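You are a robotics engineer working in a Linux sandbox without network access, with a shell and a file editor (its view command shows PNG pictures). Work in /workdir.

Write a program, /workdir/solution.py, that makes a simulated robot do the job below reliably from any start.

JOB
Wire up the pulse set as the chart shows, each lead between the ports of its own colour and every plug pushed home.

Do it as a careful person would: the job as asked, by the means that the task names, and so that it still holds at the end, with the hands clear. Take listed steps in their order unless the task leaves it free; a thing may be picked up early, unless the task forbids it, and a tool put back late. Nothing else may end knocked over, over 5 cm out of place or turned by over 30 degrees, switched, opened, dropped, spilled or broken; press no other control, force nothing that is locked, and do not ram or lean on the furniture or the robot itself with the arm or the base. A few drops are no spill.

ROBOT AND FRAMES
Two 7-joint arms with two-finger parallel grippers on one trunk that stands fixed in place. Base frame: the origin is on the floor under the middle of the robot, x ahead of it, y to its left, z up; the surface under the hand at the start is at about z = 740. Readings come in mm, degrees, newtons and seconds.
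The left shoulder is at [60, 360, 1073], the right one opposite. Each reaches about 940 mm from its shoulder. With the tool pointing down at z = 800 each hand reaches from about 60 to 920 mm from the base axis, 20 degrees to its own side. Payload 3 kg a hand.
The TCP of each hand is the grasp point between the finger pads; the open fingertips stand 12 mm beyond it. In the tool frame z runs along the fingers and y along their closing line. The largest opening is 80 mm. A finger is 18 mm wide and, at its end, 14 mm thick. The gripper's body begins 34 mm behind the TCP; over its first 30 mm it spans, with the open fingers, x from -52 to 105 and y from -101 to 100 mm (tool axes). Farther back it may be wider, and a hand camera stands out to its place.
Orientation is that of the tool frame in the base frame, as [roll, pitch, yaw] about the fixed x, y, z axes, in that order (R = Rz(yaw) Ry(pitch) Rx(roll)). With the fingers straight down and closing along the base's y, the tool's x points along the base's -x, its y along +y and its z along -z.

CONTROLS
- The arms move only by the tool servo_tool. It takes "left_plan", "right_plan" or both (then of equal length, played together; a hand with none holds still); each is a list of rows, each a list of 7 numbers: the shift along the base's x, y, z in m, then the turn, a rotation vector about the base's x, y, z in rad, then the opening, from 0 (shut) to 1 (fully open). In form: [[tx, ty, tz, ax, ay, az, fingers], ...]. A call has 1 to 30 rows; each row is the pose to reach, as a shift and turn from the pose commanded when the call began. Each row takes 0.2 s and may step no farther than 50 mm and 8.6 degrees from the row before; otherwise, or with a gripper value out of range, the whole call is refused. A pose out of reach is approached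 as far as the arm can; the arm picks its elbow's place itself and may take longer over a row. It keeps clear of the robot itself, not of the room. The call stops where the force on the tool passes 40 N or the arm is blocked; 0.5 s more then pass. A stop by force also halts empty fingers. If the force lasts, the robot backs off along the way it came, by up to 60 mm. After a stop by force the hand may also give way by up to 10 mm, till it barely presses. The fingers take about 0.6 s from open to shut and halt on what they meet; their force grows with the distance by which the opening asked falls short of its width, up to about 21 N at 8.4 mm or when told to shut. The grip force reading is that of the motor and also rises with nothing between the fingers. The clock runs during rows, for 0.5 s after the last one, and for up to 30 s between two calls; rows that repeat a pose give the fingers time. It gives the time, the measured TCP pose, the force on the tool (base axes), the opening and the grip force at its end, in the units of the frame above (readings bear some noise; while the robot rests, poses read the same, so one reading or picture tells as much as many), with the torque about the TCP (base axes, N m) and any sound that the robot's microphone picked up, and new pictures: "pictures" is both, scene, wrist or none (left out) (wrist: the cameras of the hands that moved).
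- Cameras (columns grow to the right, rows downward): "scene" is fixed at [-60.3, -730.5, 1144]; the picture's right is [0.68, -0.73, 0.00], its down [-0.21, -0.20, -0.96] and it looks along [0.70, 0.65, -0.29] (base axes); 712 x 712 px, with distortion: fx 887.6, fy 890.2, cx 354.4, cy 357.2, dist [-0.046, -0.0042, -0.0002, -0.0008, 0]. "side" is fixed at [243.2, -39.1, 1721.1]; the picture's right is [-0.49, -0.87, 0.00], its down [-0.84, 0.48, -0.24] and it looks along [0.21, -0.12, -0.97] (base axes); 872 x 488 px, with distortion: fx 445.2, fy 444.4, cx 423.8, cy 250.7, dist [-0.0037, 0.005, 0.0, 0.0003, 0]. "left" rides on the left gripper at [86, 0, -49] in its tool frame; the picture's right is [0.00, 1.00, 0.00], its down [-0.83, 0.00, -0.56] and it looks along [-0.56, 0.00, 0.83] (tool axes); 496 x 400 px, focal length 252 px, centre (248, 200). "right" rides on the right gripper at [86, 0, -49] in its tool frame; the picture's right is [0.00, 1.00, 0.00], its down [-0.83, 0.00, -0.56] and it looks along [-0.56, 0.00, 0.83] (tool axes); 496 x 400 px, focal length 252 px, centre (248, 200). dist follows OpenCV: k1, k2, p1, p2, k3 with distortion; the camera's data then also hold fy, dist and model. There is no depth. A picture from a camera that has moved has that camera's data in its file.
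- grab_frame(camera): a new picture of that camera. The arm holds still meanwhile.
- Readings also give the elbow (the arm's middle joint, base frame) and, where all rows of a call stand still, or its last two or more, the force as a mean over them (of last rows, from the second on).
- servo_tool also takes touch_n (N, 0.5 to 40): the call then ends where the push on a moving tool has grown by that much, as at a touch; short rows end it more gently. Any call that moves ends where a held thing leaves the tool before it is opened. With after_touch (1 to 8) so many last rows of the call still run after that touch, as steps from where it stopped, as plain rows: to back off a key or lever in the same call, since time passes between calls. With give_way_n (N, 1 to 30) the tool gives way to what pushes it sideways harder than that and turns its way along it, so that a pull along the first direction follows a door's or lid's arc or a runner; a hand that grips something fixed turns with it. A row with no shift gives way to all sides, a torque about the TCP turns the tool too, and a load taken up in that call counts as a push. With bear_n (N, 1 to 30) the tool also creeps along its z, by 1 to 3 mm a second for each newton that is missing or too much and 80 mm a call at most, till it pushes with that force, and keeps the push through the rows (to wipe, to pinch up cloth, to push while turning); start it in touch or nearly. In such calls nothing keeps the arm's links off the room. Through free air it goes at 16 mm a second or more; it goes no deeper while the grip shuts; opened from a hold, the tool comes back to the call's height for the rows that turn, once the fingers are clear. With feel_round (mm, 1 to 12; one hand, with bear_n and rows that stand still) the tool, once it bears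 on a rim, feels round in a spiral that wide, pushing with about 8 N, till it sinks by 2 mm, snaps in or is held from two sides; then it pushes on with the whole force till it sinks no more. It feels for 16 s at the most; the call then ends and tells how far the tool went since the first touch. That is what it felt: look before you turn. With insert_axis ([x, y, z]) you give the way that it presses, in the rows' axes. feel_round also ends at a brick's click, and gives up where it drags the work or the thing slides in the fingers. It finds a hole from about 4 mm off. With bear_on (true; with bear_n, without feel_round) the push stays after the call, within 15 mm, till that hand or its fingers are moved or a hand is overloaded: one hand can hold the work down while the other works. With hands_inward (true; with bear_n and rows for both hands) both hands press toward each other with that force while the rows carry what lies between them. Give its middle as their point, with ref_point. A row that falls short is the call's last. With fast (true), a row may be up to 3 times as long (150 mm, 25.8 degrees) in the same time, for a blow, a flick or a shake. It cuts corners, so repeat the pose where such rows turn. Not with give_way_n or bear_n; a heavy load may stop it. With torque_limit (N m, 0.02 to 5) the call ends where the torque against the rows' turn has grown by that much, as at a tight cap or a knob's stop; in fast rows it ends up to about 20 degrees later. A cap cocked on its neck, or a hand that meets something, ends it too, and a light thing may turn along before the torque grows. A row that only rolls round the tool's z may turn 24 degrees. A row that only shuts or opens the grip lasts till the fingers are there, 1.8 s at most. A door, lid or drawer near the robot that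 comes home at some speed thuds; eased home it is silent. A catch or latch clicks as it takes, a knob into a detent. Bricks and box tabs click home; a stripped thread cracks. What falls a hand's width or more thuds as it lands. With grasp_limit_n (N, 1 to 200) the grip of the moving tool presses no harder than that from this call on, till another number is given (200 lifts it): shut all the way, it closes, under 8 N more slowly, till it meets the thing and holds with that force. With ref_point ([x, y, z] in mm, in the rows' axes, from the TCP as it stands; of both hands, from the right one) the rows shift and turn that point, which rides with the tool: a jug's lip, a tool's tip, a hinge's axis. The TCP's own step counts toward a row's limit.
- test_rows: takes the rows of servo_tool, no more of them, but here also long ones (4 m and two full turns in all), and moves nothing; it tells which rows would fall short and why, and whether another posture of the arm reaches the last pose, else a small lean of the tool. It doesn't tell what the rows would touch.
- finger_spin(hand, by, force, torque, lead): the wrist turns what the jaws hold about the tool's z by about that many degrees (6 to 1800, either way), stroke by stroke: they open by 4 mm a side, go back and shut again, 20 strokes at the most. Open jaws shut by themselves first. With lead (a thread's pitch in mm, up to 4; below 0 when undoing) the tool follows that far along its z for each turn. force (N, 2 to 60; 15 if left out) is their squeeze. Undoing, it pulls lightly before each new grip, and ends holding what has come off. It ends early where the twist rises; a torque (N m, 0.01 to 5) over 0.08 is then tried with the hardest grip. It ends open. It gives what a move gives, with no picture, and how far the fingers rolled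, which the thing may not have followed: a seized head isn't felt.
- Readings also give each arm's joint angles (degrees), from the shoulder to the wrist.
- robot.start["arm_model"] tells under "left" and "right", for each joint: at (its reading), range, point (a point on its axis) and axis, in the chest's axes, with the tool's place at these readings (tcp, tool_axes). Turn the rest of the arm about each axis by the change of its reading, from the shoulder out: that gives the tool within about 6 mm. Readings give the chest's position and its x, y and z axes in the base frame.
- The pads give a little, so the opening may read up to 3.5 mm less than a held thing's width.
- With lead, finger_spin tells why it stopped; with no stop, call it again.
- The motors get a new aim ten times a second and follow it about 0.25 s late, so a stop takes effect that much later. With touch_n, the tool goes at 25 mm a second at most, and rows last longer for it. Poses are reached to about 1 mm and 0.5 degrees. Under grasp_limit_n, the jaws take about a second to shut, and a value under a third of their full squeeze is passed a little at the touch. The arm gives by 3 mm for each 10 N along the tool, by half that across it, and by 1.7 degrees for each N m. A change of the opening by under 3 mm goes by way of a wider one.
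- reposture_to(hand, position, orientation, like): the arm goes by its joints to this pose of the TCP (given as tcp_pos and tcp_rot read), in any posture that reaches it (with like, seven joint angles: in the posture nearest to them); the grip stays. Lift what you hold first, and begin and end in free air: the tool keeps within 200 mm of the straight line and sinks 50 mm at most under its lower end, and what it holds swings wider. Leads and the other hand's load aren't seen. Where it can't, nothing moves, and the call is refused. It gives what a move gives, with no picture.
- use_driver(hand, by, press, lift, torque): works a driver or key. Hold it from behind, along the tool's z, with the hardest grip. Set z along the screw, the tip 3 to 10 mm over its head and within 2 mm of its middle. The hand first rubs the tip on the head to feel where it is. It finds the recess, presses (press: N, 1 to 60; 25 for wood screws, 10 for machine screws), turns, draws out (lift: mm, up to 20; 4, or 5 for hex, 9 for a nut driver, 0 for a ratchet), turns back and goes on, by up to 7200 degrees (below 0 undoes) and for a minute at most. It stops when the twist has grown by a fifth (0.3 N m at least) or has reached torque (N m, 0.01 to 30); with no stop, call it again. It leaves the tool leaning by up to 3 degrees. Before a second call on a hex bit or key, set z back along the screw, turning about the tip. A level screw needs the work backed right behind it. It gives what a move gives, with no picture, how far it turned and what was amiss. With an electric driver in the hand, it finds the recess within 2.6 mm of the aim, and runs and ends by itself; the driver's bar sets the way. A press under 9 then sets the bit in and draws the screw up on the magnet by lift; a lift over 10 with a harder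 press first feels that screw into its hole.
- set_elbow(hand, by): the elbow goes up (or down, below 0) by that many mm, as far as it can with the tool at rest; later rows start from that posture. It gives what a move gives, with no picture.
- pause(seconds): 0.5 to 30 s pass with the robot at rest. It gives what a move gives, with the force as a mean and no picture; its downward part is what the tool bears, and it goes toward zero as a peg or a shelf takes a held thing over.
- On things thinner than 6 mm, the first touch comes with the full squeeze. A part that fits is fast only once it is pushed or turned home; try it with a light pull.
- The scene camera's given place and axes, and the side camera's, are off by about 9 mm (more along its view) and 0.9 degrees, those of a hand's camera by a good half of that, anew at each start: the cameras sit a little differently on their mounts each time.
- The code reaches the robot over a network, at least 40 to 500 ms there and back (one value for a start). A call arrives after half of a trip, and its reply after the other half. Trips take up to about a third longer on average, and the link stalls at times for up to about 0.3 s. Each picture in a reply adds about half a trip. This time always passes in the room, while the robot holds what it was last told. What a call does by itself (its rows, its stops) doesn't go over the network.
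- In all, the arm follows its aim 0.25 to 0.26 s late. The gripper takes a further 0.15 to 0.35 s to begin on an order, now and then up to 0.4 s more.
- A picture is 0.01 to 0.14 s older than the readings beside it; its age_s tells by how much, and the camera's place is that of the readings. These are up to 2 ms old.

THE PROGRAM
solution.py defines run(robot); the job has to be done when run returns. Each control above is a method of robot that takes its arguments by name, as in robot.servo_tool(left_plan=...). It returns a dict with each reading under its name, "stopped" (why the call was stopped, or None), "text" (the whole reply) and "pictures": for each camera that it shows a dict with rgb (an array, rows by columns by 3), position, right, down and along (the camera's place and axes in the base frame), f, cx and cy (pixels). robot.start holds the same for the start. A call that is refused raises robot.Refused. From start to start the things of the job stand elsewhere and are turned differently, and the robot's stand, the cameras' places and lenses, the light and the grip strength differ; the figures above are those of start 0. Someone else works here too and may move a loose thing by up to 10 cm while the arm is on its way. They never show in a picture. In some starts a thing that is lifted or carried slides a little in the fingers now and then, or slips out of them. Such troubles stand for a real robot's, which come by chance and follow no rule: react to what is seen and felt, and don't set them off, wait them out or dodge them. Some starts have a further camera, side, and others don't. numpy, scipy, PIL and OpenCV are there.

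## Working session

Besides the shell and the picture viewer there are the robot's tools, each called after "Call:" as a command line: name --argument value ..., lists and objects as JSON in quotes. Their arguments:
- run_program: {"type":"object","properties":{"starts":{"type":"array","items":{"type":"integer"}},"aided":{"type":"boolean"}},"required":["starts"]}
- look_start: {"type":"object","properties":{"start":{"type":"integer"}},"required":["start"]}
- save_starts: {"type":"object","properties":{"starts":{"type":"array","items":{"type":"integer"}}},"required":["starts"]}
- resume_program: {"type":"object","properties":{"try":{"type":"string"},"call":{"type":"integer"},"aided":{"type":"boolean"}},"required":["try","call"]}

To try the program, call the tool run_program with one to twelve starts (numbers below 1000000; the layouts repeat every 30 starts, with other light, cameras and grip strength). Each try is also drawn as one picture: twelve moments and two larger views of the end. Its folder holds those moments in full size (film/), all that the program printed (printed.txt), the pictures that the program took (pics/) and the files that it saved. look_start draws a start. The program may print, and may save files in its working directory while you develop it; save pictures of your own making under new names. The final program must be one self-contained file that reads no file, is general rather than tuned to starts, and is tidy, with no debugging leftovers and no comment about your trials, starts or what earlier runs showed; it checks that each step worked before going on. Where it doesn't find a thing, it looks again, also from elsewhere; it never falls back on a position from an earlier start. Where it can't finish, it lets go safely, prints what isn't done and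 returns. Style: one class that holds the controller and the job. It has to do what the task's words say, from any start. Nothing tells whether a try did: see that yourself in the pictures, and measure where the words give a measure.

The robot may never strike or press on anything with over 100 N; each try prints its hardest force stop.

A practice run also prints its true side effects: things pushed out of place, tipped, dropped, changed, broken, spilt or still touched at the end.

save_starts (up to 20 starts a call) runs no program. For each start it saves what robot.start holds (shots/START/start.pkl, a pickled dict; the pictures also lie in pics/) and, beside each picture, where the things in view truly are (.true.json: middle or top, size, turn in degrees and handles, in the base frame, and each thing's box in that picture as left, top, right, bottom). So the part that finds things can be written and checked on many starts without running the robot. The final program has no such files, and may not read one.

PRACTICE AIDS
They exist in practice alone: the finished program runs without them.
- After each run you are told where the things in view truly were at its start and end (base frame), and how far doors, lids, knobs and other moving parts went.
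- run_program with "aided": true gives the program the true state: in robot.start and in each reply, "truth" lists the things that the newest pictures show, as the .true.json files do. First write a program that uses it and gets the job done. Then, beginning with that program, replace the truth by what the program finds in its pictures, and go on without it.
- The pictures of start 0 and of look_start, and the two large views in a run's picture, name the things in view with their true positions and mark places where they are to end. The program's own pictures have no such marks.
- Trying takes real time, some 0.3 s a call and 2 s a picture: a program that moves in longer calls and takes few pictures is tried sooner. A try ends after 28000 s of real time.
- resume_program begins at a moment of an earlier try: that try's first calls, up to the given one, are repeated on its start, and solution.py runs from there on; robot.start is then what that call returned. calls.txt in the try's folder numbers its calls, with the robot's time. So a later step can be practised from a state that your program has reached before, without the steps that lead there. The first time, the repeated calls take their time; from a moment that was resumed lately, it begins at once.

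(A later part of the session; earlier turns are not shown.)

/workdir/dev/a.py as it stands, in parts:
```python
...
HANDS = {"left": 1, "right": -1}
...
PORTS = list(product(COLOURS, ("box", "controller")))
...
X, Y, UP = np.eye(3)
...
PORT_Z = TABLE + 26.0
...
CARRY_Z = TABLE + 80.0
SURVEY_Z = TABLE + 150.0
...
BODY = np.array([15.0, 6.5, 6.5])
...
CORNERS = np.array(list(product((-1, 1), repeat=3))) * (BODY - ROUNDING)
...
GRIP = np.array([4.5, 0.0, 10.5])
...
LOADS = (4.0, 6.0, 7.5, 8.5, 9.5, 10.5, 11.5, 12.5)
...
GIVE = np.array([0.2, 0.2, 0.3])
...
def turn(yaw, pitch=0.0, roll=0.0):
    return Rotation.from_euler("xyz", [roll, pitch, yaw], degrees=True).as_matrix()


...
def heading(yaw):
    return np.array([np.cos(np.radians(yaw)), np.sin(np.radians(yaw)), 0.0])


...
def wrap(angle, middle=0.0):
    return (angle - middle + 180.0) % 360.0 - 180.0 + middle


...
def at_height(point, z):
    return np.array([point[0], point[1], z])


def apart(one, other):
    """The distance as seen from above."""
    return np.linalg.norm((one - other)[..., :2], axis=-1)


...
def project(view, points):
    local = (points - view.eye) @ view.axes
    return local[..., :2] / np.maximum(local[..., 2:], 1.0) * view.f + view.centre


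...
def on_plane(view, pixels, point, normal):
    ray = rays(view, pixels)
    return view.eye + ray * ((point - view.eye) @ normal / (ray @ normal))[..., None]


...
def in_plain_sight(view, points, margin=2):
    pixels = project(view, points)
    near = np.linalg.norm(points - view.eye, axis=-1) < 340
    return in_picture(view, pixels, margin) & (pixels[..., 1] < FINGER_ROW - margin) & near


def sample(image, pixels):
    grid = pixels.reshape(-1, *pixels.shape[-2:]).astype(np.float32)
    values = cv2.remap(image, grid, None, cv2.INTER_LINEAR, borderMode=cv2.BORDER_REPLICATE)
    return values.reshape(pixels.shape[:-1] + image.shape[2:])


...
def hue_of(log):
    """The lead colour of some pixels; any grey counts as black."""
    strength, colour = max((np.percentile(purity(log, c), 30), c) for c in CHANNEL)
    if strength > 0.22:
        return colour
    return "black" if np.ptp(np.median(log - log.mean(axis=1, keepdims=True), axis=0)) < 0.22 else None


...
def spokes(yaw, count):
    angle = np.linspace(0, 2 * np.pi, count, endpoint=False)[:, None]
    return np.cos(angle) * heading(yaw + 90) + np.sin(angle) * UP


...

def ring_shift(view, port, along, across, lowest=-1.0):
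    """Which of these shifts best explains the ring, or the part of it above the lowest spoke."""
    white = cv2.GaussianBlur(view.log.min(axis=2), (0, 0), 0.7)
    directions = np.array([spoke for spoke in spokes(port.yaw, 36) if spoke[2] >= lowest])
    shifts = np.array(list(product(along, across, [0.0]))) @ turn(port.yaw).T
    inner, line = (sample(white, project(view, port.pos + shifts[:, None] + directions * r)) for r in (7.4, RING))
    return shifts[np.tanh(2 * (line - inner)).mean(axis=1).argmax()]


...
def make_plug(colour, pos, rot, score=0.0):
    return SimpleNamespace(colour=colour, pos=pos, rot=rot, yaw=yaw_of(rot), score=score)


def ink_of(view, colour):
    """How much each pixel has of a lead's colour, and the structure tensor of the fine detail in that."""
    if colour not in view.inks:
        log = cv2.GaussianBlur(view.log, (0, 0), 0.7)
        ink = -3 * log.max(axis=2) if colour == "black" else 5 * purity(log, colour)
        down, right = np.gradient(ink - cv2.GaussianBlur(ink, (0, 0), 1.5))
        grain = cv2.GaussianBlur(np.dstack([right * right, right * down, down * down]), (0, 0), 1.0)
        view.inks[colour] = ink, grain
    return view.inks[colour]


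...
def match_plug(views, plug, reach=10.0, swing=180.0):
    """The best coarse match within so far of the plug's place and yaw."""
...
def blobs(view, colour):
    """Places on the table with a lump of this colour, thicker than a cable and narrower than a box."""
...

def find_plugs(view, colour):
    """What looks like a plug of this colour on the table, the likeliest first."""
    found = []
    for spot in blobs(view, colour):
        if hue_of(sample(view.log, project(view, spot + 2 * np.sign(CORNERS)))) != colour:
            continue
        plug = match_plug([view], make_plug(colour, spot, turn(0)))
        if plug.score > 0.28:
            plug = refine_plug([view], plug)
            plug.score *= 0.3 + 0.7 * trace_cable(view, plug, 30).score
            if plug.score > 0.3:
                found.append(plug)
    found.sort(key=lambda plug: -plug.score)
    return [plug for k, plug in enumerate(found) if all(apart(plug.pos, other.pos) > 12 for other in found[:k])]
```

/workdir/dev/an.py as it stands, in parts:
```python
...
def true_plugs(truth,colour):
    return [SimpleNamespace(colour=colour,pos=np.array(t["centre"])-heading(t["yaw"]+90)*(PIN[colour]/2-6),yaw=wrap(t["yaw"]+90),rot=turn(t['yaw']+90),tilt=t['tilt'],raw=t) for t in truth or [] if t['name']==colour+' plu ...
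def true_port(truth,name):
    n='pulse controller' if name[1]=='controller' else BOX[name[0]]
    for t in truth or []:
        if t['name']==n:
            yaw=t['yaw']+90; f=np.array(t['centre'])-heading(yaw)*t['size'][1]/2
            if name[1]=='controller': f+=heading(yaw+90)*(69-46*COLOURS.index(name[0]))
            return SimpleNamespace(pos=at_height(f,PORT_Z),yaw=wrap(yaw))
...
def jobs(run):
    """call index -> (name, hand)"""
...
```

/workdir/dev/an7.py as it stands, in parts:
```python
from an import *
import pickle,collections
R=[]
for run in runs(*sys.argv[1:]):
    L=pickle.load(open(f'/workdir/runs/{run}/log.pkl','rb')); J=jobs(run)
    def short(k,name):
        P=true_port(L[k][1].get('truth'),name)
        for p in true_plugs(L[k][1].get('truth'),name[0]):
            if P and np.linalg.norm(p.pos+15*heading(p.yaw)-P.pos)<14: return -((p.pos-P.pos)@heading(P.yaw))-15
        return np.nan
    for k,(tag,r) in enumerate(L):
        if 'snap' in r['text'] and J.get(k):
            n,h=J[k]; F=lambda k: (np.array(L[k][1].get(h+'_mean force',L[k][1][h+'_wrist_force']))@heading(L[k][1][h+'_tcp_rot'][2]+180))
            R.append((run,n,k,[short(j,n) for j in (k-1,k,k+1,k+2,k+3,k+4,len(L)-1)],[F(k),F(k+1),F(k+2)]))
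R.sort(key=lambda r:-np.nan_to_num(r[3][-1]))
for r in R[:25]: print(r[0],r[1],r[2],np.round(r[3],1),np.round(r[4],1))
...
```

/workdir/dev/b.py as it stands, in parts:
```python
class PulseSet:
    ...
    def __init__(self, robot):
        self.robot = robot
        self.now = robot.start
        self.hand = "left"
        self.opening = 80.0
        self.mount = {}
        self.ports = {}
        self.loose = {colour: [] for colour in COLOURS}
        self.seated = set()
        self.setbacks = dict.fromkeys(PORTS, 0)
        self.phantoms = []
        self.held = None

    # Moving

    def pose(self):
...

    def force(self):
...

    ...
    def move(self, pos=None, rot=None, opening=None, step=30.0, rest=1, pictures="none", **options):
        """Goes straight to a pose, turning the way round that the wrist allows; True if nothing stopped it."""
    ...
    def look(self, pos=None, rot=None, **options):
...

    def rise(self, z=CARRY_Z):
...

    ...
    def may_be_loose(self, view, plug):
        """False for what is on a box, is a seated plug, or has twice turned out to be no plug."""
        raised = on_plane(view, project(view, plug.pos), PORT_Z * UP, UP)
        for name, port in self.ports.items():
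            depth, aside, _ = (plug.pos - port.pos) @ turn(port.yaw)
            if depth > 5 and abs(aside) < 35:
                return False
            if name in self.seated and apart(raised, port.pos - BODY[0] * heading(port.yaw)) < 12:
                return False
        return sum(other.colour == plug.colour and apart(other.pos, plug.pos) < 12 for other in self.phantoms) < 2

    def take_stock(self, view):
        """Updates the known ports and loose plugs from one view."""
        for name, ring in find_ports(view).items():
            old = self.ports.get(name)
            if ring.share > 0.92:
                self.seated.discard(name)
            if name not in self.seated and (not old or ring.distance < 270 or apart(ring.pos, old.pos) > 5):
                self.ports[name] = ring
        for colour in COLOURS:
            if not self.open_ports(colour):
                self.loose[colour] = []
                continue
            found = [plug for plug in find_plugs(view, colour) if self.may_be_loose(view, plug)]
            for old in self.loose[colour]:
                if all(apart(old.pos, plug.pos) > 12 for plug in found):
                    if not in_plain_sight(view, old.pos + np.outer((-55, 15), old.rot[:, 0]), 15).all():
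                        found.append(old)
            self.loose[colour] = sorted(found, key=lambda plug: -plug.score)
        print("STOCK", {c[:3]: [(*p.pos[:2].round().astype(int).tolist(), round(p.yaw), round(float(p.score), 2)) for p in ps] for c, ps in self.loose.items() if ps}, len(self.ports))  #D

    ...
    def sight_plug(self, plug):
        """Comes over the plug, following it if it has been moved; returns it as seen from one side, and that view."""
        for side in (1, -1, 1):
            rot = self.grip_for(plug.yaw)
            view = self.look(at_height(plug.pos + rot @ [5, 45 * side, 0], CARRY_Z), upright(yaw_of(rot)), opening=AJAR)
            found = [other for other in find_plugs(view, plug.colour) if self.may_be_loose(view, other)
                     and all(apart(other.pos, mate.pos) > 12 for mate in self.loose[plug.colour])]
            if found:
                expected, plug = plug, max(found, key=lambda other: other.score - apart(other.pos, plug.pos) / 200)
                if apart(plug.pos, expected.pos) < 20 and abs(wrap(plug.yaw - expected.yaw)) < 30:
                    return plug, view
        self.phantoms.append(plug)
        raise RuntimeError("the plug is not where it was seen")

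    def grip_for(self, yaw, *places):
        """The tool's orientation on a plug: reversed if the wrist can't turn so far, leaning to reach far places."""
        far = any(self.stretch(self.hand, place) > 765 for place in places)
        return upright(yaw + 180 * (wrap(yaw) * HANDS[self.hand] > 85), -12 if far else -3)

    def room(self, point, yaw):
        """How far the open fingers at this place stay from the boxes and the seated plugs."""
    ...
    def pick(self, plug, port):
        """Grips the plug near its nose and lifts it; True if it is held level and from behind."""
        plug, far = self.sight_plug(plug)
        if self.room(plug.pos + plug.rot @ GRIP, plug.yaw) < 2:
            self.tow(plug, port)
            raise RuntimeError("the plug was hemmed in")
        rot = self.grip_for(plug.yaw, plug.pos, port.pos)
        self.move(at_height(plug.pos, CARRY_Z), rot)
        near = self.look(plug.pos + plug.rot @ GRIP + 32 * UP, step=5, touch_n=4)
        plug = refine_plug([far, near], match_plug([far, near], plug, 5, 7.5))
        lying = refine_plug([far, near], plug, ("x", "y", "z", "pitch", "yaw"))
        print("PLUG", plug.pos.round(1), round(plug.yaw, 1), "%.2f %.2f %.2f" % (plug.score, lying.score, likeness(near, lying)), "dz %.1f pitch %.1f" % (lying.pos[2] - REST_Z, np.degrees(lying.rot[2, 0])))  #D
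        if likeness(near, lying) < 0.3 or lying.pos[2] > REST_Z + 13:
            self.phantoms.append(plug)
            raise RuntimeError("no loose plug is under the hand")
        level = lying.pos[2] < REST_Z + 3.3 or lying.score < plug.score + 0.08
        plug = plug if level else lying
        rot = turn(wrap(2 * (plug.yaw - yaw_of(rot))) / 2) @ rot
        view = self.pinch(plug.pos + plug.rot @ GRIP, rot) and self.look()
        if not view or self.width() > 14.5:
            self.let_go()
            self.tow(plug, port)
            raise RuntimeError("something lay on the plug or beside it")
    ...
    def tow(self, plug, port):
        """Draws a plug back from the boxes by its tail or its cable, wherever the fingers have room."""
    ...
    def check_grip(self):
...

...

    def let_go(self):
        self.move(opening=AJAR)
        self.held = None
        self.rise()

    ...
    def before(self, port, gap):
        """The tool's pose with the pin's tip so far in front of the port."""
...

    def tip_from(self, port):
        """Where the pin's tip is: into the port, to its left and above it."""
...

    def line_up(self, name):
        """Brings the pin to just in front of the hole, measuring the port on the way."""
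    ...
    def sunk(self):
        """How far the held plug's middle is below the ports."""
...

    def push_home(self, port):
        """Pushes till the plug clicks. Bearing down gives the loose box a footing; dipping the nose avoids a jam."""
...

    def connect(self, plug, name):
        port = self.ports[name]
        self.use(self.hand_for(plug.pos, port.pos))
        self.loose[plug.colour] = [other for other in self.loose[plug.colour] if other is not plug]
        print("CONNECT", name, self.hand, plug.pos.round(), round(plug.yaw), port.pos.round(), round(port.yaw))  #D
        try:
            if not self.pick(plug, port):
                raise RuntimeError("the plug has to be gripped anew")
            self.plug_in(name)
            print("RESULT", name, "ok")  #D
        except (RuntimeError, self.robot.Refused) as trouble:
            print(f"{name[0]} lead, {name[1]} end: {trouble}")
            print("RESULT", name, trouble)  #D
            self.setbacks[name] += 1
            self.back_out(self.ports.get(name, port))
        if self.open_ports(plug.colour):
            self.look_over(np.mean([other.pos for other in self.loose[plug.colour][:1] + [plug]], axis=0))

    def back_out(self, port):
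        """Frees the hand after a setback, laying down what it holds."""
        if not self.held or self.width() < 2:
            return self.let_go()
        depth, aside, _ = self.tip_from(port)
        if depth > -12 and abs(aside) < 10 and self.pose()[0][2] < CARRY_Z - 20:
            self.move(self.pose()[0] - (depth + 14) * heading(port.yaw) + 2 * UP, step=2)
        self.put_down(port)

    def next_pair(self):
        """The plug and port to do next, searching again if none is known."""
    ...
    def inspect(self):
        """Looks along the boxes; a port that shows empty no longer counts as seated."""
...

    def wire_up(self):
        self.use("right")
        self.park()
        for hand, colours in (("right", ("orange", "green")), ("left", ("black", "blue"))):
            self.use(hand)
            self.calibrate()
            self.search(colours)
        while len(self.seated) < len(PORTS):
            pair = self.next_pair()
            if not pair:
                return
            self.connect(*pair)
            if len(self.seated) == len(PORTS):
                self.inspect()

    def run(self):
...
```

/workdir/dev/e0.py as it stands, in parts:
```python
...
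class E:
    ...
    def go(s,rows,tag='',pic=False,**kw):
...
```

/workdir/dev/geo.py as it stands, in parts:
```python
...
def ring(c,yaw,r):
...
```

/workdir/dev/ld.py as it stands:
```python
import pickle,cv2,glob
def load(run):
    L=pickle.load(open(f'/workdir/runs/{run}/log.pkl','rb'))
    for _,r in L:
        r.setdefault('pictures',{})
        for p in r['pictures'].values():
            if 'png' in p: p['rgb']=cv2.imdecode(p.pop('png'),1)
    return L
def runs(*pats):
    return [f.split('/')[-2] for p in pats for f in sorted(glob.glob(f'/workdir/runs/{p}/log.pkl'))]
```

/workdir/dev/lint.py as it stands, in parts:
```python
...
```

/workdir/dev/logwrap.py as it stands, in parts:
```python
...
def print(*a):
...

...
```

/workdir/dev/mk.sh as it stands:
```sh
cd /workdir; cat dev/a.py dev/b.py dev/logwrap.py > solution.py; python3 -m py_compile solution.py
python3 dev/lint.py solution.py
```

Call:
resume_program --try "022_start2" --call 243 --aided true

```text
start 2: the program ran to its end; ended at 566 s after 6 calls; force stops 0; side effects: orange lead b is still touched; picture: runs/026_start2/film.png
truly, at the start (base frame, mm): black lead middle [489.0, 41.0, 743.0]; black plug middle [586.0, 6.0, 746.0], turned -83.0 degrees; black plug middle [575.0, 98.0, 746.0], turned -83.0 degrees; blue lead middle [412.0, 74.0, 741.0]; blue plug middle [541.0, -69.0, 746.0], turned -98.0 degrees; blue plug middle [575.0, 177.0, 746.0], turned -98.0 degrees; orange lead middle [466.0, -211.0, 742.0]; orange plug middle [631.0, -89.0, 746.0], turned -99.0 degrees; orange plug middle [593.0, -335.0, 746.0], turned -99.0 degrees; green lead middle [518.0, -235.0, 743.0]; green plug middle [577.0, -146.0, 746.0], turned -60.0 degrees; green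 plug middle [624.0, -227.0, 746.0], turned -60.0 degrees; blue palm pad middle [752.0, 210.0, 770.0], turned -69.0 degrees; battery pack middle [750.0, 84.0, 763.0], turned -91.0 degrees; orange palm pad middle [760.0, -343.0, 770.0], turned -88.0 degrees; tone speaker middle [756.0, -234.0, 765.0], turned -96.0 degrees
truly, at the end (base frame, mm): black lead middle [585.0, 41.0, 754.0]; black plug middle [679.0, -6.0, 766.0], turned -93.0 degrees; black plug middle [674.0, 85.0, 767.0], turned -91.0 degrees; blue lead middle [528.0, 55.0, 749.0]; blue plug middle [678.0, -52.0, 766.0], turned -94.0 degrees; blue plug middle [678.0, 181.0, 766.0], turned -69.0 degrees; orange lead middle [533.0, -240.0, 748.0]; orange plug middle [674.0, -97.0, 766.0], turned -94.0 degrees; orange plug middle [677.0, -345.0, 765.0], turned -88.0 degrees; green lead middle [593.0, -188.0, 753.0]; green plug middle [671.0, -143.0, 766.0], turned -94.0 degrees; green plug middle [700.0, -227.0, 766.0], turned -96.0 degrees; orange palm pad middle [757.0, -342.0, 770.0], turned -88.0 degrees; tone speaker middle [759.0, -233.0, 765.0], turned -96.0 degrees; green peg middle [430.0, 449.0, 761.0], turned 90.0 degrees; purple peg middle [470.0, 449.0, 761.0], turned 90.0 degrees
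rest [ 0.   0.  -0.1] F [-6.9 -1.3  6. ] M [-0.01 -0.07 -0.04] o 12.3 short 2.1 box [761.0, -343.0, 770.0] 2.0 tilt 0 plug tilt 88 
push [ 2.6 -0.1 -1. ] F [-10.5  -0.4   8.1] M [-0.   -0.07 -0.03] o 12.3 short 0.0 box [762.0, -343.0, 770.0] 2.0 tilt 0 plug tilt 90 
push [ 5.6 -0.1 -1.4] F [-13.5   0.1  10.2] M [-0.02 -0.02 -0.01] o 12.3 short -0.9 box [764.0, -342.0, 770.0] 2.0 tilt 0 plug tilt 90 
push [11.1 -0.  -2. ] F [-10.1  -0.1  12.1] M [-0.   -0.04 -0.01] o 12.3 short 0.1 box [770.0, -342.0, 770.0] 2.0 tilt 0 plug tilt 92 
pull [-0.9  0.1 -2.1] F [3.6 0.2 3.9] M [-0.02 -0.08  0.01] o 12.3 short 1.1 box [759.0, -342.0, 770.0] 2.0 tilt 0 plug tilt 92 
pull [-3.4  0.1 -2.4] F [8.1 0.3 8.2] M [-0.01 -0.19 -0.01] o 12.3 short 1.1 box [757.0, -342.0, 770.0] 2.0 tilt 0 plug tilt 93
```

```bash
cd /workdir/dev; sed -i 's/np.nan_to_num(r\[3\]\[-1\])/np.nan_to_num(r[3][4])/' an7.py; cat >> an7.py <<'E'
print('pulled')
for r in R:
    if r[4][1]>1.5: print(r[0],r[1],r[2],np.round(r[3],1),np.round(r[4],1))
E
python3 an7.py '022*' '024*' '025*' 2>/dev/null
```

```text
024_start4 ('blue', 'controller') 244 [1.3 0.3 3.4 3.4 3.4 3.4 nan] [-12.    5.5  -0.1]
022_start2 ('orange', 'box') 243 [4.1 2.1 2.1 2.1 2.1 2.1 nan] [-6.9 -6.   0. ]
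022_start6 ('orange', 'box') 166 [4.  1.8 1.8 2.  2.  nan nan] [-7.4 -7.5  0. ]
025_start10 ('green', 'controller') 169 [1.6 1.6 1.8 1.8 1.8 nan nan] [-13.7   1.4   0.5]
022_start5 ('blue', 'controller') 200 [4.7 1.8 1.8 1.8 1.8 1.8 nan] [-8.7 -5.9 -0.4]
025_start9 ('green', 'controller') 146 [3.7 1.7 1.7 1.7 1.7 1.7 nan] [-10.2   2.9  -0.3]
025_start14 ('black', 'controller') 141 [2.7 1.7 1.7 1.7 1.7 nan nan] [-7.   0.7  0.2]
025_start10 ('black', 'box') 65 [4.7 1.8 1.6 1.6 1.6 1.6 nan] [-6.8 -4.2 -0.9]
025_start12 ('green', 'controller') 67 [2.  1.2 1.6 1.6 1.6 nan nan] [-8.4  3.   0.8]
022_start4 ('orange', 'box') 120 [4.5 1.5 1.5 1.5 1.5 nan nan] [-6.7  0.5  0.3]
025_start8 ('orange', 'box') 167 [4.5 1.4 1.4 1.4 1.4 nan nan] [-8.   0.6  0.6]
022_start4 ('black', 'box') 42 [5.2 1.3 1.3 1.3 1.3 1.3 nan] [-6.3 -2.8 -0.8]
022_start4 ('orange', 'controller') 145 [ 1.9 -0.1 -0.1 -0.1  1.3  nan  nan] [-13.9  -9.4  -0.3]
025_start14 ('orange', 'box') 117 [5.2 2.2 1.2 1.2 1.2 nan nan] [-7.8 -0.1 -0.1]
025_start14 ('orange', 'controller') 195 [4.3 1.3 1.3 1.2 1.2 1.2 nan] [-8.7  0.7 -0. ]
022_start6 ('black', 'controller') 93 [5.2 1.2 1.2 1.2 1.2 1.2 nan] [-6.5 -1.   0. ]
025_start10 ('blue', 'box') 41 [4.1 1.1 1.1 1.1 1.1 1.1 nan] [-9.7  2.7  0.9]
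022_start5 ('orange', 'controller') 224 [4.9 0.9 1.  1.  1.  1.  nan] [-6.3 -4.4 -0.2]
022_start4 ('blue', 'box') 68 [ 5.  1.  1.  1.  1.  1. nan] [-6.9 -5.9 -0.1]
022_start6 ('orange', 'controller') 193 [ 5.  1.  1.  1.  1.  1. nan] [-8.8 -6.4 -0.2]
025_start10 ('orange', 'controller') 91 [ 5.  2.  1.  1.  1.  1. nan] [-8.  -4.3 -0.3]
025_start9 ('black', 'box') 39 [ 5.  1.  1.  1.  1.  1. nan] [-6.8 -2.4 -1. ]
022_start6 ('green', 'box') 118 [ 5.  1.  1.  1.  1.  1. nan] [-8.3 -7.6 -0.1]
022_start6 ('green', 'controller') 142 [3.8 1.  1.  1.  1.  nan nan] [-7.2 -4.6 -0.1]
025_start16 ('green', 'box') 67 [ 4. -0.  1.  1.  1.  1. nan] [-8.6  3.8  0.5]
127 [3.67 0.54 0.48 0.45 0.45 0.44  nan] [1.   0.17 0.14 0.13 0.13 0.06 0.  ]
pulled
024_start4 ('blue', 'controller') 244 [1.3 0.3 3.4 3.4 3.4 3.4 nan] [-12.    5.5  -0.1]
025_start9 ('green', 'controller') 146 [3.7 1.7 1.7 1.7 1.7 1.7 nan] [-10.2   2.9  -0.3]
025_start12 ('green', 'controller') 67 [2.  1.2 1.6 1.6 1.6 nan nan] [-8.4  3.   0.8]
025_start10 ('blue', 'box') 41 [4.1 1.1 1.1 1.1 1.1 1.1 nan] [-9.7  2.7  0.9]
025_start16 ('green', 'box') 67 [ 4. -0.  1.  1.  1.  1. nan] [-8.6  3.8  0.5]
022_start4 ('black', 'controller') 204 [3.7 0.7 0.7 0.7 0.7 0.7 nan] [-7.1  2.2  0.7]
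024_start4 ('green', 'controller') 167 [2.8 1.  0.7 0.7 0.7 0.7 nan] [-13.7   3.7   0.1]
025_start15 ('green', 'controller') 144 [ 3.7 -0.3  0.7  0.7  0.7  0.7  nan] [-11.7   3.7  -0.1]
025_start12 ('orange', 'controller') 232 [4.6 0.6 0.6 0.6 0.6 nan nan] [-9.8  2.1  0.6]
025_start11 ('green', 'controller') 121 [4.6 0.6 0.6 0.6 0.6 nan nan] [-9.8  3.2  1. ]
022_start5 ('black', 'controller') 69 [4.6 0.6 0.6 0.6 0.6 0.6 nan] [-6.8  5.  -0.2]
025_start15 ('black', 'controller') 219 [4.5 0.5 0.5 0.5 0.5 nan nan] [-6.   1.9  0.5]
024_start13 ('green', 'box') 141 [ 3.8 -0.1  0.7  0.4  0.4  0.4  nan] [-11.1   2.9   0.9]
025_start15 ('green', 'box') 92 [4.4 0.3 0.4 0.4 0.4 0.4 nan] [-10.7   2.9   1.1]
025_start12 ('green', 'box') 93 [ 1.7 -0.3  0.4  0.4  0.4  0.4  nan] [-11.7   1.5   0.5]
024_start13 ('orange', 'box') 216 [3.5 0.5 0.4 0.4 0.4 nan nan] [-10.4   2.8   0.9]
022_start2 ('green', 'box') 92 [1.4 0.3 0.3 0.3 0.3 0.3 nan] [-9.4  4.5 -0.2]
022_start3 ('black', 'controller') 247 [2.3 1.5 0.3 0.3 0.3 0.3 nan] [-9.4  3.   1.2]
025_start15 ('orange', 'controller') 169 [2.3 0.3 0.3 0.3 0.3 0.3 nan] [-14.4   3.    0.9]
025_start9 ('blue', 'box') 66 [4.4 0.2 0.2 0.2 0.2 0.2 nan] [-8.1  2.9  1.1]
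025_start8 ('blue', 'box') 89 [3.3 0.2 0.2 0.2 0.2 0.2 nan] [-8.7  3.5  1.3]
024_start4 ('black', 'controller') 269 [4.4 0.4 0.2 0.2 0.2 nan nan] [-7.4  2.8  0.8]
025_start9 ('green', 'box') 119 [2.1 0.1 0.1 0.1 0.1 0.1 nan] [-9.8  2.9  0.7]
024_start4 ('green', 'box') 91 [4.2 0.1 1.1 0.1 0.1 nan nan] [-8.   2.5  0.9]
022_start5 ('green', 'controller') 149 [2.2 0.1 0.1 0.1 0.1 0.1 nan] [-6.8  4.6 -0.1]
025_start10 ('green', 'box') 194 [3.1 1.1 0.  0.  0.  0.  nan] [-10.4   1.6   0.5]
025_start11 ('green', 'box') 97 [2.1 0.1 0.  0.  0.  0.  nan] [-10.6   3.2   0. ]
025_start16 ('orange', 'box') 220 [ 4.  1.  0.  0.  0. nan nan] [-10.2   2.7   0.6]
024_start4 ('blue', 'box') 65 [ 3.  1.  0.  0.  0.  0. nan] [-11.    2.4   0.6]
022_start1 ('blue', 'box') 71 [ 1.9 -0.1 -0.1 -0.1 -0.1 -0.1  nan] [-11.2   3.7  -0.2]
025_start15 ('blue', 'controller') 195 [ 3.9 -0.1 -0.1 -0.1 -0.1 -0.1  nan] [-9.3  4.2 -0.2]
025_start8 ('orange', 'controller') 193 [ 3.8  0.8 -0.1 -0.1 -0.1 -0.1  nan] [-8.8  2.2  0.6]
025_start14 ('green', 'controller') 172 [ 3.7 -0.3  0.7 -0.6 -0.6 -0.6  nan] [-9.5  2.5  1.1]
025_start8 ('green', 'controller') 142 [ 3.4  0.4 -0.6 -0.6 -0.6  nan  nan] [-11.3   3.2  -0. ]
022_start2 ('green', 'controller') 141 [ 1.4 -0.6 -0.6 -0.6 -0.6  nan  nan] [-9.1  1.9  0.6]
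```

```bash
cd /workdir; cat dev/e0.py > solution.py; cat >> solution.py <<'E'
def run(robot):
    e=E(robot,'pulse controller','blue')
    e.go([[0,0,0]]*2,'rest',pic=True)
    for load in (4,6,8,11,14,18):
        e.go([[-.5*k,0,0] for k in range(1,8)]+[[-3.5,0,0]]*3,'pull',pic=True,bear_n=load)
E
```

```text
(no output)
```

Call:
resume_program --try "024_start4" --call 245 --aided true

```text
start 4: the program ran to its end; ended at 727 s after 7 calls; force stops 0; side effects: blue lead a is still touched; picture: runs/027_start4/film.png
truly, at the start (base frame, mm): black lead middle [363.0, 151.0, 743.0]; black plug middle [453.0, 101.0, 746.0], turned -92.0 degrees; black plug middle [457.0, 194.0, 746.0], turned -92.0 degrees; blue lead middle [317.0, 129.0, 743.0]; blue plug middle [495.0, 57.0, 746.0], turned -79.0 degrees; blue plug middle [421.0, 292.0, 746.0], turned -72.0 degrees; orange lead middle [313.0, -101.0, 743.0]; orange plug middle [473.0, 4.0, 746.0], turned -94.0 degrees; orange plug middle [446.0, -242.0, 746.0], turned -97.0 degrees; green lead middle [299.0, 23.0, 745.0]; green plug middle [391.0, 71.0, 746.0], turned -92.0 degrees; green plug middle [396.0, -23.0, 746.0], turned -90.0 degrees; blue palm pad middle [615.0, 302.0, 770.0], turned -90.0 degrees; battery pack middle [589.0, 196.0, 763.0], turned -80.0 degrees; yellow peg middle [320.0, 441.0, 761.0], turned 90.0 degrees; tone speaker middle [618.0, -136.0, 765.0], turned -94.0 degrees
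truly, at the end (base frame, mm): black lead middle [395.0, 154.0, 749.0]; black plug middle [455.0, 100.0, 746.0], turned -91.0 degrees; black plug middle [512.0, 185.0, 766.0], turned -83.0 degrees; blue lead middle [389.0, 154.0, 746.0]; blue plug middle [520.0, 48.0, 746.0], turned -92.0 degrees; blue plug middle [537.0, 302.0, 766.0], turned -90.0 degrees; orange lead middle [413.0, -105.0, 748.0]; orange plug middle [538.0, -1.0, 766.0], turned -91.0 degrees; orange plug middle [575.0, -249.0, 766.0], turned -95.0 degrees; green lead middle [455.0, -94.0, 753.0]; green plug middle [537.0, -47.0, 766.0], turned -90.0 degrees; green plug middle [559.0, -133.0, 766.0], turned -93.0 degrees; pulse controller middle [607.0, 21.0, 765.0], turned -90.0 degrees; battery pack middle [587.0, 196.0, 763.0], turned -81.0 degrees; tone speaker middle [618.0, -136.0, 765.0], turned -93.0 degrees; bear arm middle [393.0, 500.0, 748.0], turned -86.0 degrees
rest [0. 0. 0.] F [4.9 0.3 1.1] M [ 0.02 -0.1   0.  ] o 12.2 short 3.4 box [608.0, 21.0, 765.0] -1.0 tilt 0 plug tilt 89 
pull [-3.8 -0.1  0.1] F [ 3. -1.  4.] M [ 0.   -0.12 -0.03] o 12.2 short 6.0 box [607.0, 21.0, 765.0] 0.0 tilt 0 plug tilt 89 
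pull [-7.5 -0.2 -0.2] F [ 0.9 -2.8  6.2] M [-0.04 -0.18 -0.07] o 12.2 short 9.0 box [607.0, 21.0, 765.0] 0.0 tilt 0 plug tilt 90 
pull [-12.7   1.4 -17.8] F [ 0.3  0.5 -0.2] M [ 0.02 -0.04 -0.02] o 12.2 short 15.0 box [607.0, 21.0, 765.0] 0.0 tilt 0 plug tilt 89 ['heard: pop']
pull [-13.    1.7 -19.7] F [ 1.6 -1.1 11. ] M [-0.03 -0.15 -0.01] o 12.2 short 15.0 box [607.0, 21.0, 765.0] 0.0 tilt 0 plug tilt 90 
pull [-14.7   1.7 -19.6] F [ 6.6  0.1 14.3] M [-0.05 -0.08  0.02] o 12.2 short 16.0 box [607.0, 21.0, 765.0] 0.0 tilt 0 plug tilt 90 
pull [-16.4   2.1 -19.8] F [ 7.9 -0.4 18.7] M [-0.02 -0.04 -0.01] o 12.2 short 18.0 box [607.0, 21.0, 765.0] 0.0 tilt 0 plug tilt 90
```

```bash
cd /workdir/dev; cat > an8.py <<'E'
from an import *
import pickle,collections
R=[]
for run in runs(*sys.argv[1:]):
    L=pickle.load(open(f'/workdir/runs/{run}/log.pkl','rb')); J=jobs(run)
    grip=max(r.get(h+'_gripper_force',0) for _,r in L for h in HANDS)
    def st(k,name,h):
        r=L[k][1]; P=true_port(r.get('truth'),name); tcp=np.array(r[h+'_tcp_pos'])
        p=min(true_plugs(r.get('truth'),name[0]),key=lambda p:np.linalg.norm(p.pos-tcp))
        A=turn(r[h+'_tcp_rot'][2]+180)
        return dict(short=-((p.pos-P.pos)@heading(P.yaw))-15,gx=(tcp-p.pos)@heading(P.yaw),face=(P.pos-tcp)@heading(P.yaw),pitch=r[h+'_tcp_rot'][1],tilt=p.tilt-90,dyaw=wrap(p.yaw-P.yaw),My=(np.array(r[h+'_moment'])@A)[1],F=(np.array(r.get(h+'_mean force',r[h+'_wrist_force']))@A)[0])
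    for k,(tag,r) in enumerate(L):
        if 'push_home' in tag and 'bear_n' not in r['_kw']: k0=k
        if 'snap' in r['text'] and J.get(k):
            n,h=J[k]; R.append((r['_kw'].get('bear_n') or 0,run,n,grip,st(k0,n,h),st(k-1,n,h),st(k,n,h)))
R.sort(key=lambda r:-r[0])
for r in R[:22]: print(r[0],r[1],r[2][0],r[2][1][:3],'grip',int(r[3]),'gx0 %.1f'%r[4]['gx'],*[' | '+' '.join('%s %.2g'%kv for kv in s.items()) for s in r[5:]])
for load in sorted({r[0] for r in R}):
    S=[r for r in R if r[0]==load]; print(load,len(S),'gx0 %.1f'%np.mean([r[4]['gx'] for r in S]),{k:round(float(np.mean([r[6][k] for r in S])),2) for k in S[0][6]})
E
python3 an8.py '022*' '024*' '025*' 2>/dev/null
```

```text
11.5 024_start4 blue con grip 33 gx0 5.0  | short 1.3 gx 5.4 face 11 pitch -0.8 tilt -4 dyaw 1 My -0.15 F -12  | short 0.27 gx 5.3 face 10 pitch -0.6 tilt -4 dyaw 1 My -0.31 F -12
11.5 025_start10 green con grip 28 gx0 3.8  | short 1.6 gx 4.7 face 12 pitch -2 tilt -3 dyaw -3 My -0.16 F -11  | short 1.6 gx 5.5 face 11 pitch -2.7 tilt -3 dyaw -3 My -0.45 F -14
10.5 024_start4 green con grip 33 gx0 4.9  | short 2.8 gx 5.1 face 13 pitch 1 tilt -5 dyaw -1 My -0.091 F -13  | short 1 gx 4.8 face 11 pitch 1.1 tilt -4 dyaw -2 My -0.18 F -14
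10.5 025_start12 green con grip 44 gx0 2.9  | short 2 gx 4.2 face 13 pitch -2.8 tilt -6 dyaw -2 My -0.12 F -15  | short 1.2 gx 4.8 face 11 pitch -2.6 tilt -5 dyaw -3 My -0.24 F -8.4
9.5 024_start13 green box grip 23 gx0 4.1  | short 3.8 gx 4 face 15 pitch -0.5 tilt -4 dyaw -1 My -0.13 F -11  | short -0.064 gx 4 face 11 pitch -0.4 tilt -3 dyaw -1 My -0.14 F -11
9.5 024_start4 orange box grip 33 gx0 4.6  | short 2.5 gx 5.4 face 12 pitch -1.2 tilt -4 dyaw 0 My -0.11 F -10  | short 0.4 gx 5.8 face 9.6 pitch -1.2 tilt -4 dyaw 0 My -0.11 F -13
9.5 025_start12 green box grip 44 gx0 3.4  | short 1.7 gx 3.6 face 13 pitch -0.3 tilt -3 dyaw 0 My -0.15 F -9.2  | short -0.31 gx 4 face 11 pitch -0.8 tilt -3 dyaw 0 My -0.22 F -12
8.5 022_start1 blue box grip 28 gx0 3.8  | short 1.9 gx 4.1 face 13 pitch -0.1 tilt -3 dyaw 0 My -0.14 F -7.7  | short -0.083 gx 4 face 11 pitch -0.1 tilt -2 dyaw 0 My -0.11 F -11
8.5 022_start1 orange box grip 28 gx0 3.4  | short 2.4 gx 3.8 face 14 pitch 0 tilt -2 dyaw 0 My -0.11 F -7.4  | short 0.43 gx 4.6 face 11 pitch -0.2 tilt -3 dyaw 0 My -0.082 F -11
8.5 022_start2 green box grip 21 gx0 3.5  | short 1.4 gx 3.2 face 13 pitch 0.9 tilt -2 dyaw 0 My -0.063 F -6.9  | short 0.3 gx 3.7 face 12 pitch -0.1 tilt -1 dyaw 0 My -0.072 F -9.4
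8.5 022_start2 green con grip 21 gx0 3.8  | short 1.4 gx 4.1 face 12 pitch 0.4 tilt -2 dyaw -1 My -0.071 F -7.8  | short -0.64 gx 4.3 face 10 pitch 0.3 tilt -1 dyaw -1 My -0.094 F -9.1
8.5 022_start3 blue box grip 44 gx0 4.6  | short 2.9 gx 5.1 face 13 pitch 0.6 tilt -2 dyaw -1 My -0.1 F -7  | short -0.21 gx 4.5 face 10 pitch 0.5 tilt -2 dyaw -1 My -0.081 F -9.8
8.5 022_start3 green con grip 44 gx0 3.6  | short 1.2 gx 3.8 face 12 pitch 0.6 tilt -3 dyaw 0 My -0.12 F -8.3  | short -0.77 gx 3.9 face 10 pitch 0.2 tilt -3 dyaw 0 My -0.15 F -14
8.5 022_start4 green box grip 33 gx0 4.9  | short 2.1 gx 5.4 face 12 pitch 0.7 tilt -2 dyaw 0 My -0.11 F -6.9  | short 0.21 gx 5.3 face 9.9 pitch 0.8 tilt -2 dyaw 0 My -0.14 F -9.2
8.5 022_start4 orange con grip 33 gx0 3.8  | short 1.9 gx 4.5 face 12 pitch 0.4 tilt -2 dyaw 0 My -0.12 F -8.7  | short -0.14 gx 3.9 face 11 pitch 0.2 tilt -3 dyaw 0 My -0.11 F -14
8.5 022_start4 green con grip 33 gx0 5.7  | short 4.7 gx 5.6 face 14 pitch 1.1 tilt -2 dyaw 0 My -0.051 F -8.3  | short 0.62 gx 5.1 face 11 pitch 0.1 tilt -3 dyaw 0 My -0.061 F -9.1
8.5 022_start5 green box grip 29 gx0 4.1  | short 4.4 gx 4.4 face 15 pitch -0.5 tilt -3 dyaw 1 My -0.088 F -9.7  | short 0.41 gx 4.2 face 11 pitch -0.5 tilt -2 dyaw 0 My -0.077 F -10
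8.5 022_start5 green con grip 29 gx0 5.7  | short 2.2 gx 6.1 face 11 pitch -0.1 tilt -2 dyaw 0 My -0.077 F -7.6  | short 0.1 gx 6.1 face 9 pitch 0.2 tilt -2 dyaw 0 My -0.31 F -6.8
8.5 024_start13 blue box grip 23 gx0 4.5  | short 3.2 gx 4.9 face 13 pitch 0.1 tilt -3 dyaw -1 My -0.099 F -8.2  | short 0.22 gx 4.1 face 11 pitch -0.6 tilt -3 dyaw 0 My -0.12 F -10
8.5 024_start13 blue con grip 23 gx0 3.5  | short 3.2 gx 4.6 face 14 pitch -0.3 tilt -3 dyaw 1 My -0.11 F -9.3  | short 0.19 gx 4.1 face 11 pitch -0.8 tilt -3 dyaw 1 My -0.12 F -14
8.5 024_start13 green con grip 23 gx0 3.0  | short 4.2 gx 4.6 face 15 pitch -0.6 tilt -3 dyaw 0 My -0.045 F -12  | short 0.22 gx 4 face 11 pitch -0.4 tilt -3 dyaw 0 My -0.14 F -11
8.5 024_start13 orange box grip 23 gx0 3.7  | short 3.5 gx 4.1 face 14 pitch -1.3 tilt -4 dyaw -1 My -0.13 F -11  | short 0.51 gx 4.3 face 11 pitch -1.2 tilt -3 dyaw -1 My -0.11 F -10
6.0 28 gx0 3.8 {'short': 0.6, 'gx': 4.28, 'face': 11.31, 'pitch': 0.64, 'tilt': -2.5, 'dyaw': 0.21, 'My': -0.05, 'F': -7.54}
7.5 49 gx0 3.6 {'short': 0.72, 'gx': 4.21, 'face': 11.51, 'pitch': 0.21, 'tilt': -2.12, 'dyaw': 0.08, 'My': -0.09, 'F': -8.02}
8.5 43 gx0 3.8 {'short': 0.3, 'gx': 4.34, 'face': 10.96, 'pitch': -0.39, 'tilt': -2.56, 'dyaw': -0.02, 'My': -0.11, 'F': -10.64}
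9.5 3 gx0 4.0 {'short': 0.01, 'gx': 4.58, 'face': 10.44, 'pitch': -0.8, 'tilt': -3.33, 'dyaw': -0.33, 'My': -0.15, 'F': -11.91}
10.5 2 gx0 3.9 {'short': 1.1, 'gx': 4.8, 'face': 11.29, 'pitch': -0.75, 'tilt': -4.5, 'dyaw': -2.5, 'My': -0.21, 'F': -11.04}
11.5 2 gx0 4.4 {'short': 0.95, 'gx': 5.38, 'face': 10.56, 'pitch': -1.65, 'tilt': -3.5, 'dyaw': -1.0, 'My': -0.38, 'F': -12.86}
```

```bash
cd /workdir; grep -n -A24 'def push_home' runs/022_start2/solution.py; grep -n 'GRIP =' runs/022_start2/solution.py; grep -n -A8 'def grip_for' runs/022_start2/solution.py; cd dev; python3 summ.py '023*'; cat >> an8.py <<'E'
print()
for pat in ('022','02[45]'):
    S=[r for r in R if re.match(pat,r[1])]
    print(pat,collections.Counter(r[0] for r in S),'tilt before',collections.Counter(r[5]['tilt'] for r in S))
E
python3 an8.py '022*' '024*' '025*' 2>/dev/null | tail -2
```

```text
691:    def push_home(self, port):
692-        """Pushes till the plug clicks. Bearing down gives the loose box a footing; dipping the nose avoids a jam."""
693-        pos, rot = self.before(port, -3.5)
694-        self.move(pos - 0.3 * UP, rot, step=1)
695-        print("ENTER", self.tip_from(port).round(2))  #D
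696-        for load in LOADS:
697-            pos, rot = self.pose()
698-            dip = Rotation.from_rotvec(np.clip(1.5 + 2 * self.sunk(), 0, 4) * heading(port.yaw + 90), degrees=True)
699-            self.move(pos + 3.5 * heading(port.yaw), dip.as_matrix() @ rot, step=0.5, rest=3, bear_n=load)
700-            print("PUSH", load, self.tip_from(port).round(2), "sunk %.1f" % self.sunk(), "SNAP" * ("snap" in self.now["text"]))  #D
701-            if "snap" in self.now["text"]:
702-                return True
703-            self.check_grip()
704-            if self.sunk() > 6:
705-                raise RuntimeError("the pin missed the hole")
706-        return False
707-
708-    def holds_fast(self, port):
709-        """Tries a plug with a light pull, bearing down: the hand sinks if the pin comes out."""
710-        self.move(self.pose()[0] - 24 * heading(port.yaw), step=1, rest=3, bear_n=4)
711-        self.check_grip()
712-        return self.sunk() < 6
713-
714-    def plug_in(self, name):
715-        port = self.line_up(name)
34:GRIP = np.array([4.5, 0.0, 10.5])
565:    def grip_for(self, plug, lean=0.0):
566-        """The tool's orientation on a plug: from behind, or from its front where the wrist can't turn so far."""
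567-        return upright(plug.yaw + 180 * (plug.yaw * HANDS[self.hand] > 85), -lean)
568-
569-    def pick(self, plug, port):
570-        """Grips the plug near its nose and lifts it; True if it is held level and from behind."""
571-        plug, far = self.sight_plug(plug)
572-        lean = 12 if max(self.stretch(self.hand, thing.pos) for thing in (plug, port)) > 765 else 3
573-        rot = self.grip_for(plug, lean)
023_start10 0  moved [] grip 0 loads 
023_start11 0  moved [] grip 0 loads 
023_start12 0  moved [] grip 0 loads 
023_start13 0  moved [] grip 0 loads 
023_start14 0  moved [] grip 0 loads 
023_start4 0  moved [] grip 0 loads 
023_start8 0  moved [] grip 0 loads 
023_start9 0  moved [] grip 0 loads 
022 Counter({7.5: 25, 8.5: 11, 6.0: 11}) tilt before Counter({-2: 35, -3: 7, -1: 4, 0: 1})
02[45] Counter({8.5: 32, 7.5: 24, 6.0: 17, 9.5: 3, 11.5: 2, 10.5: 2}) tilt before Counter({-3: 38, -2: 28, -4: 6, 0: 4, -1: 2, -5: 1, -6: 1})
```

```bash
cd /workdir/dev; cp a.py a_025.py; cp b.py b_025.py; python3 - <<'E'
import re
a=open('a.py').read(); b=open('b.py').read()
def sub(s,old,new):
    assert s.count(old)==1,(s.count(old),old)
    return s.replace(old,new)
a=sub(a,'GRIP = np.array([4.5, 0.0, 10.5])','GRIP = np.array([3.5, 0.0, 10.5])')
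a=sub(a,'''def ring_shift(view, port, along, across, lowest=-1.0):
    """Which of these shifts best explains the ring, or the part of it above the lowest spoke."""''','''def ring_shift(view, port, along, across):
    """Which of these shifts of a port best explains its ring."""''')
a=sub(a,'np.array([spoke for spoke in spokes(port.yaw, 36) if spoke[2] >= lowest])','spokes(port.yaw, 36)')
a=sub(a,'''def find_plugs(view, colour):
    """What looks like a plug of this colour on the table, the likeliest first."""
    found = []
    for spot in blobs(view, colour):
        if hue_of(sample(view.log, project(view, spot + 2 * np.sign(CORNERS)))) != colour:
            continue
        plug = match_plug([view], make_plug(colour, spot, turn(0)))
        if plug.score > 0.28:
''','''def find_plugs(view, colour, expected):
    """What looks like a plug of this colour on the table, the likeliest first."""
    def has_colour(spot):
        return hue_of(sample(view.log, project(view, spot + 2 * np.sign(CORNERS)))) == colour

    found = []
    spots = [plug.pos for plug in expected if in_plain_sight(view, plug.pos)] + blobs(view, colour)
    for spot in filter(has_colour, spots):
        plug = match_plug([view], make_plug(colour, spot, turn(0)))
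        if plug.score > 0.28 and has_colour(plug.pos):
''')
b=sub(b,'''        for name, port in self.ports.items():
            depth, aside, _ = (plug.pos - port.pos) @ turn(port.yaw)
            if depth > 5 and abs(aside) < 35:
                return False
            if name in self.seated and apart(raised, port.pos - BODY[0] * heading(port.yaw)) < 12:
                return False
''','''        for name, port in self.ports.items():
            depth, aside, _ = (plug.pos - port.pos) @ turn(port.yaw)
            if depth > 5 and abs(aside) < 35:
                return False
            depth, aside, _ = (raised - port.pos) @ turn(port.yaw)
            if name in self.seated and abs(aside) < 12 and depth > (-27 if plug.score > 0.5 else -55):
                return False
''')
b=sub(b,'find_plugs(view, colour) if','find_plugs(view, colour, self.loose[colour]) if')
b=sub(b,'find_plugs(view, plug.colour) if','find_plugs(view, plug.colour, [plug]) if')
b=sub(b,'''        if self.room(plug.pos + plug.rot @ GRIP, plug.yaw) < 2:
            self.tow(plug, port)
            raise RuntimeError("the plug was hemmed in")
        rot = self.grip_for(plug.yaw, plug.pos, port.pos)
''','''        rot = self.grip_for(plug.yaw, plug.pos, port.pos)
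        if self.room(plug.pos + plug.rot @ GRIP, plug.yaw) < 2:
            views = [far, self.look(at_height(plug.pos, CARRY_Z), rot)]
            plug, seated = (match_plug(views, guess, 5, 7.5) for guess in (plug, at_port_height(far, plug)))
            if plug.score < max(seated.score, 0.25):
                self.doubt(plug)
            self.tow(plug, port)
            raise RuntimeError("the plug was hemmed in")
''')
b=sub(b,'''        raised = on_plane(view, project(view, plug.pos), PORT_Z * UP, UP)
''','')
b=sub(b,'(raised - port.pos)','(at_port_height(view, plug).pos - port.pos)')
a=sub(a,'''def ink_of(view, colour):''','''def at_port_height(view, plug):
    """The plug that would look the same from there if it sat in a port."""
    return make_plug(plug.colour, on_plane(view, project(view, plug.pos), PORT_Z * UP, UP), plug.rot)


def ink_of(view, colour):''')
b=sub(b,'''        self.phantoms.append(plug)
        raise RuntimeError("the plug is not where it was seen")
''','''        return self.doubt(plug)

    def doubt(self, plug):
        self.phantoms.append(plug)
        raise RuntimeError("no loose plug lies where one was seen")
''')
b=sub(b,'''            self.phantoms.append(plug)
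            raise RuntimeError("no loose plug is under the hand")
''','''            self.doubt(plug)
''')
b=sub(b,'-12 if far else -3)','-12 if far else -4)')
i=b.index('    def push_home'); j=b.index('    def connect')
b=b[:i]+'''    def push_home(self, port):
        """Pushes on past the click. Bearing down gives the loose box a footing; dipping the nose avoids a jam."""
        pos, rot = self.before(port, -3.5)
        self.move(pos - 0.3 * UP, rot, step=1)
        print("ENTER", self.tip_from(port).round(2))  #D
        for load in LOADS:
            pos, rot = self.pose()
            dip = Rotation.from_rotvec(np.clip(1.5 + 2 * self.sunk(), 0, 4) * heading(port.yaw + 90), degrees=True)
            self.move(pos + 3.5 * heading(port.yaw), dip.as_matrix() @ rot, step=0.5, rest=3, bear_n=load)
            print("PUSH", load, self.tip_from(port).round(2), "sunk %.1f" % self.sunk(), "SNAP" * ("snap" in self.now["text"]))  #D
            if "snap" in self.now["text"]:
                self.move(self.pose()[0] + 3 * heading(port.yaw), step=0.5, rest=3, bear_n=load + 1)
                return
            self.check_grip()
            if self.sunk() > 6:
                raise RuntimeError("the pin missed the hole")
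        raise RuntimeError("the plug did not click")

    def plug_in(self, name):
        self.push_home(self.line_up(name))
        self.seated.add(name)
        self.move(self.pose()[0] + GIVE * self.force(), step=1)
        self.let_go()

'''+b[j:]
b=sub(b,'''        self.held = None
        self.rise()
''','''        self.held = None
        self.rise(SURVEY_Z)
''')
b=sub(b,'''    def let_go(self):
''','''    def let_go(self):
        """Opens the fingers a little and draws them straight up, clear of any loop of cable."""
''')
b=sub(b,'''        if depth > -12 and abs(aside) < 10 and self.pose()[0][2] < CARRY_Z - 20:
            self.move(self.pose()[0] - (depth + 14) * heading(port.yaw) + 2 * UP, step=2)
''','''        if depth > -2 and abs(aside) < 10 and self.sunk() > -10:
            self.move(self.pose()[0] - (depth + 10) * heading(port.yaw), step=1.5, bear_n=6)
''')
b=sub(b,'''        while len(self.seated) < len(PORTS):
            pair = self.next_pair()
            if not pair:
                return
            self.connect(*pair)
            if len(self.seated) == len(PORTS):
                self.inspect()
''','''        if not self.mount:
            raise RuntimeError("the ports were not found")
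        for _ in range(5 * len(PORTS)):
            pair = len(self.seated) < len(PORTS) and self.next_pair()
            if not pair:
                return
            self.connect(*pair)
            if len(self.seated) == len(PORTS):
                self.inspect()
''')
open('a.py','w').write(a); open('b.py','w').write(b)
E
sh mk.sh; sed -i 's/find_plugs(v,.black.)/find_plugs(v,"black",[tp])/' t_b2.py; OMP_NUM_THREADS=1 python3 t_b2.py | cut -d']' -f3-
```

```text
 true score 0.57 cable 0.98 [(array([456., 100.]), -2, 0.56), (array([538., 300.]), 7, 0.37), (array([508., 190.]), 21, 0.32)]
 true score 0.29 cable 0.69 [(array([503., 180.]), -8, 0.33), (array([541., 304.]), 19, 0.31)]
 true score 0.48 cable 0.93 [(array([454.,  99.]), -5, 0.46), (array([506., 183.]), -1, 0.42), (array([451., 192.]), 166, 0.3)]
 true score 0.54 cable 0.99 [(array([454., 101.]), 0, 0.54), (array([472., 190.]), 174, 0.33), (array([433.,  92.]), -23, 0.33)]
 true score 0.69 cable 1.00 [(array([455., 100.]), 0, 0.7)]
 true score 0.58 cable 0.98 [(array([454., 101.]), -1, 0.57), (array([467., 191.]), 172, 0.34), (array([430.,  92.]), -23, 0.3)]
 true score 0.29 cable 0.99 [(array([540., 303.]), 9, 0.44), (array([535., -46.]), -11, 0.39), (array([427.,  94.]), -21, 0.38), (array([510., 183.]), 0, 0.36), (array([558.,  84.]), 66, 0.32)]
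 true score 0.68 cable 0.26 [(array([541.,  -3.]), 9, 0.5), (array([541.,  43.]), 11, 0.35)]
```

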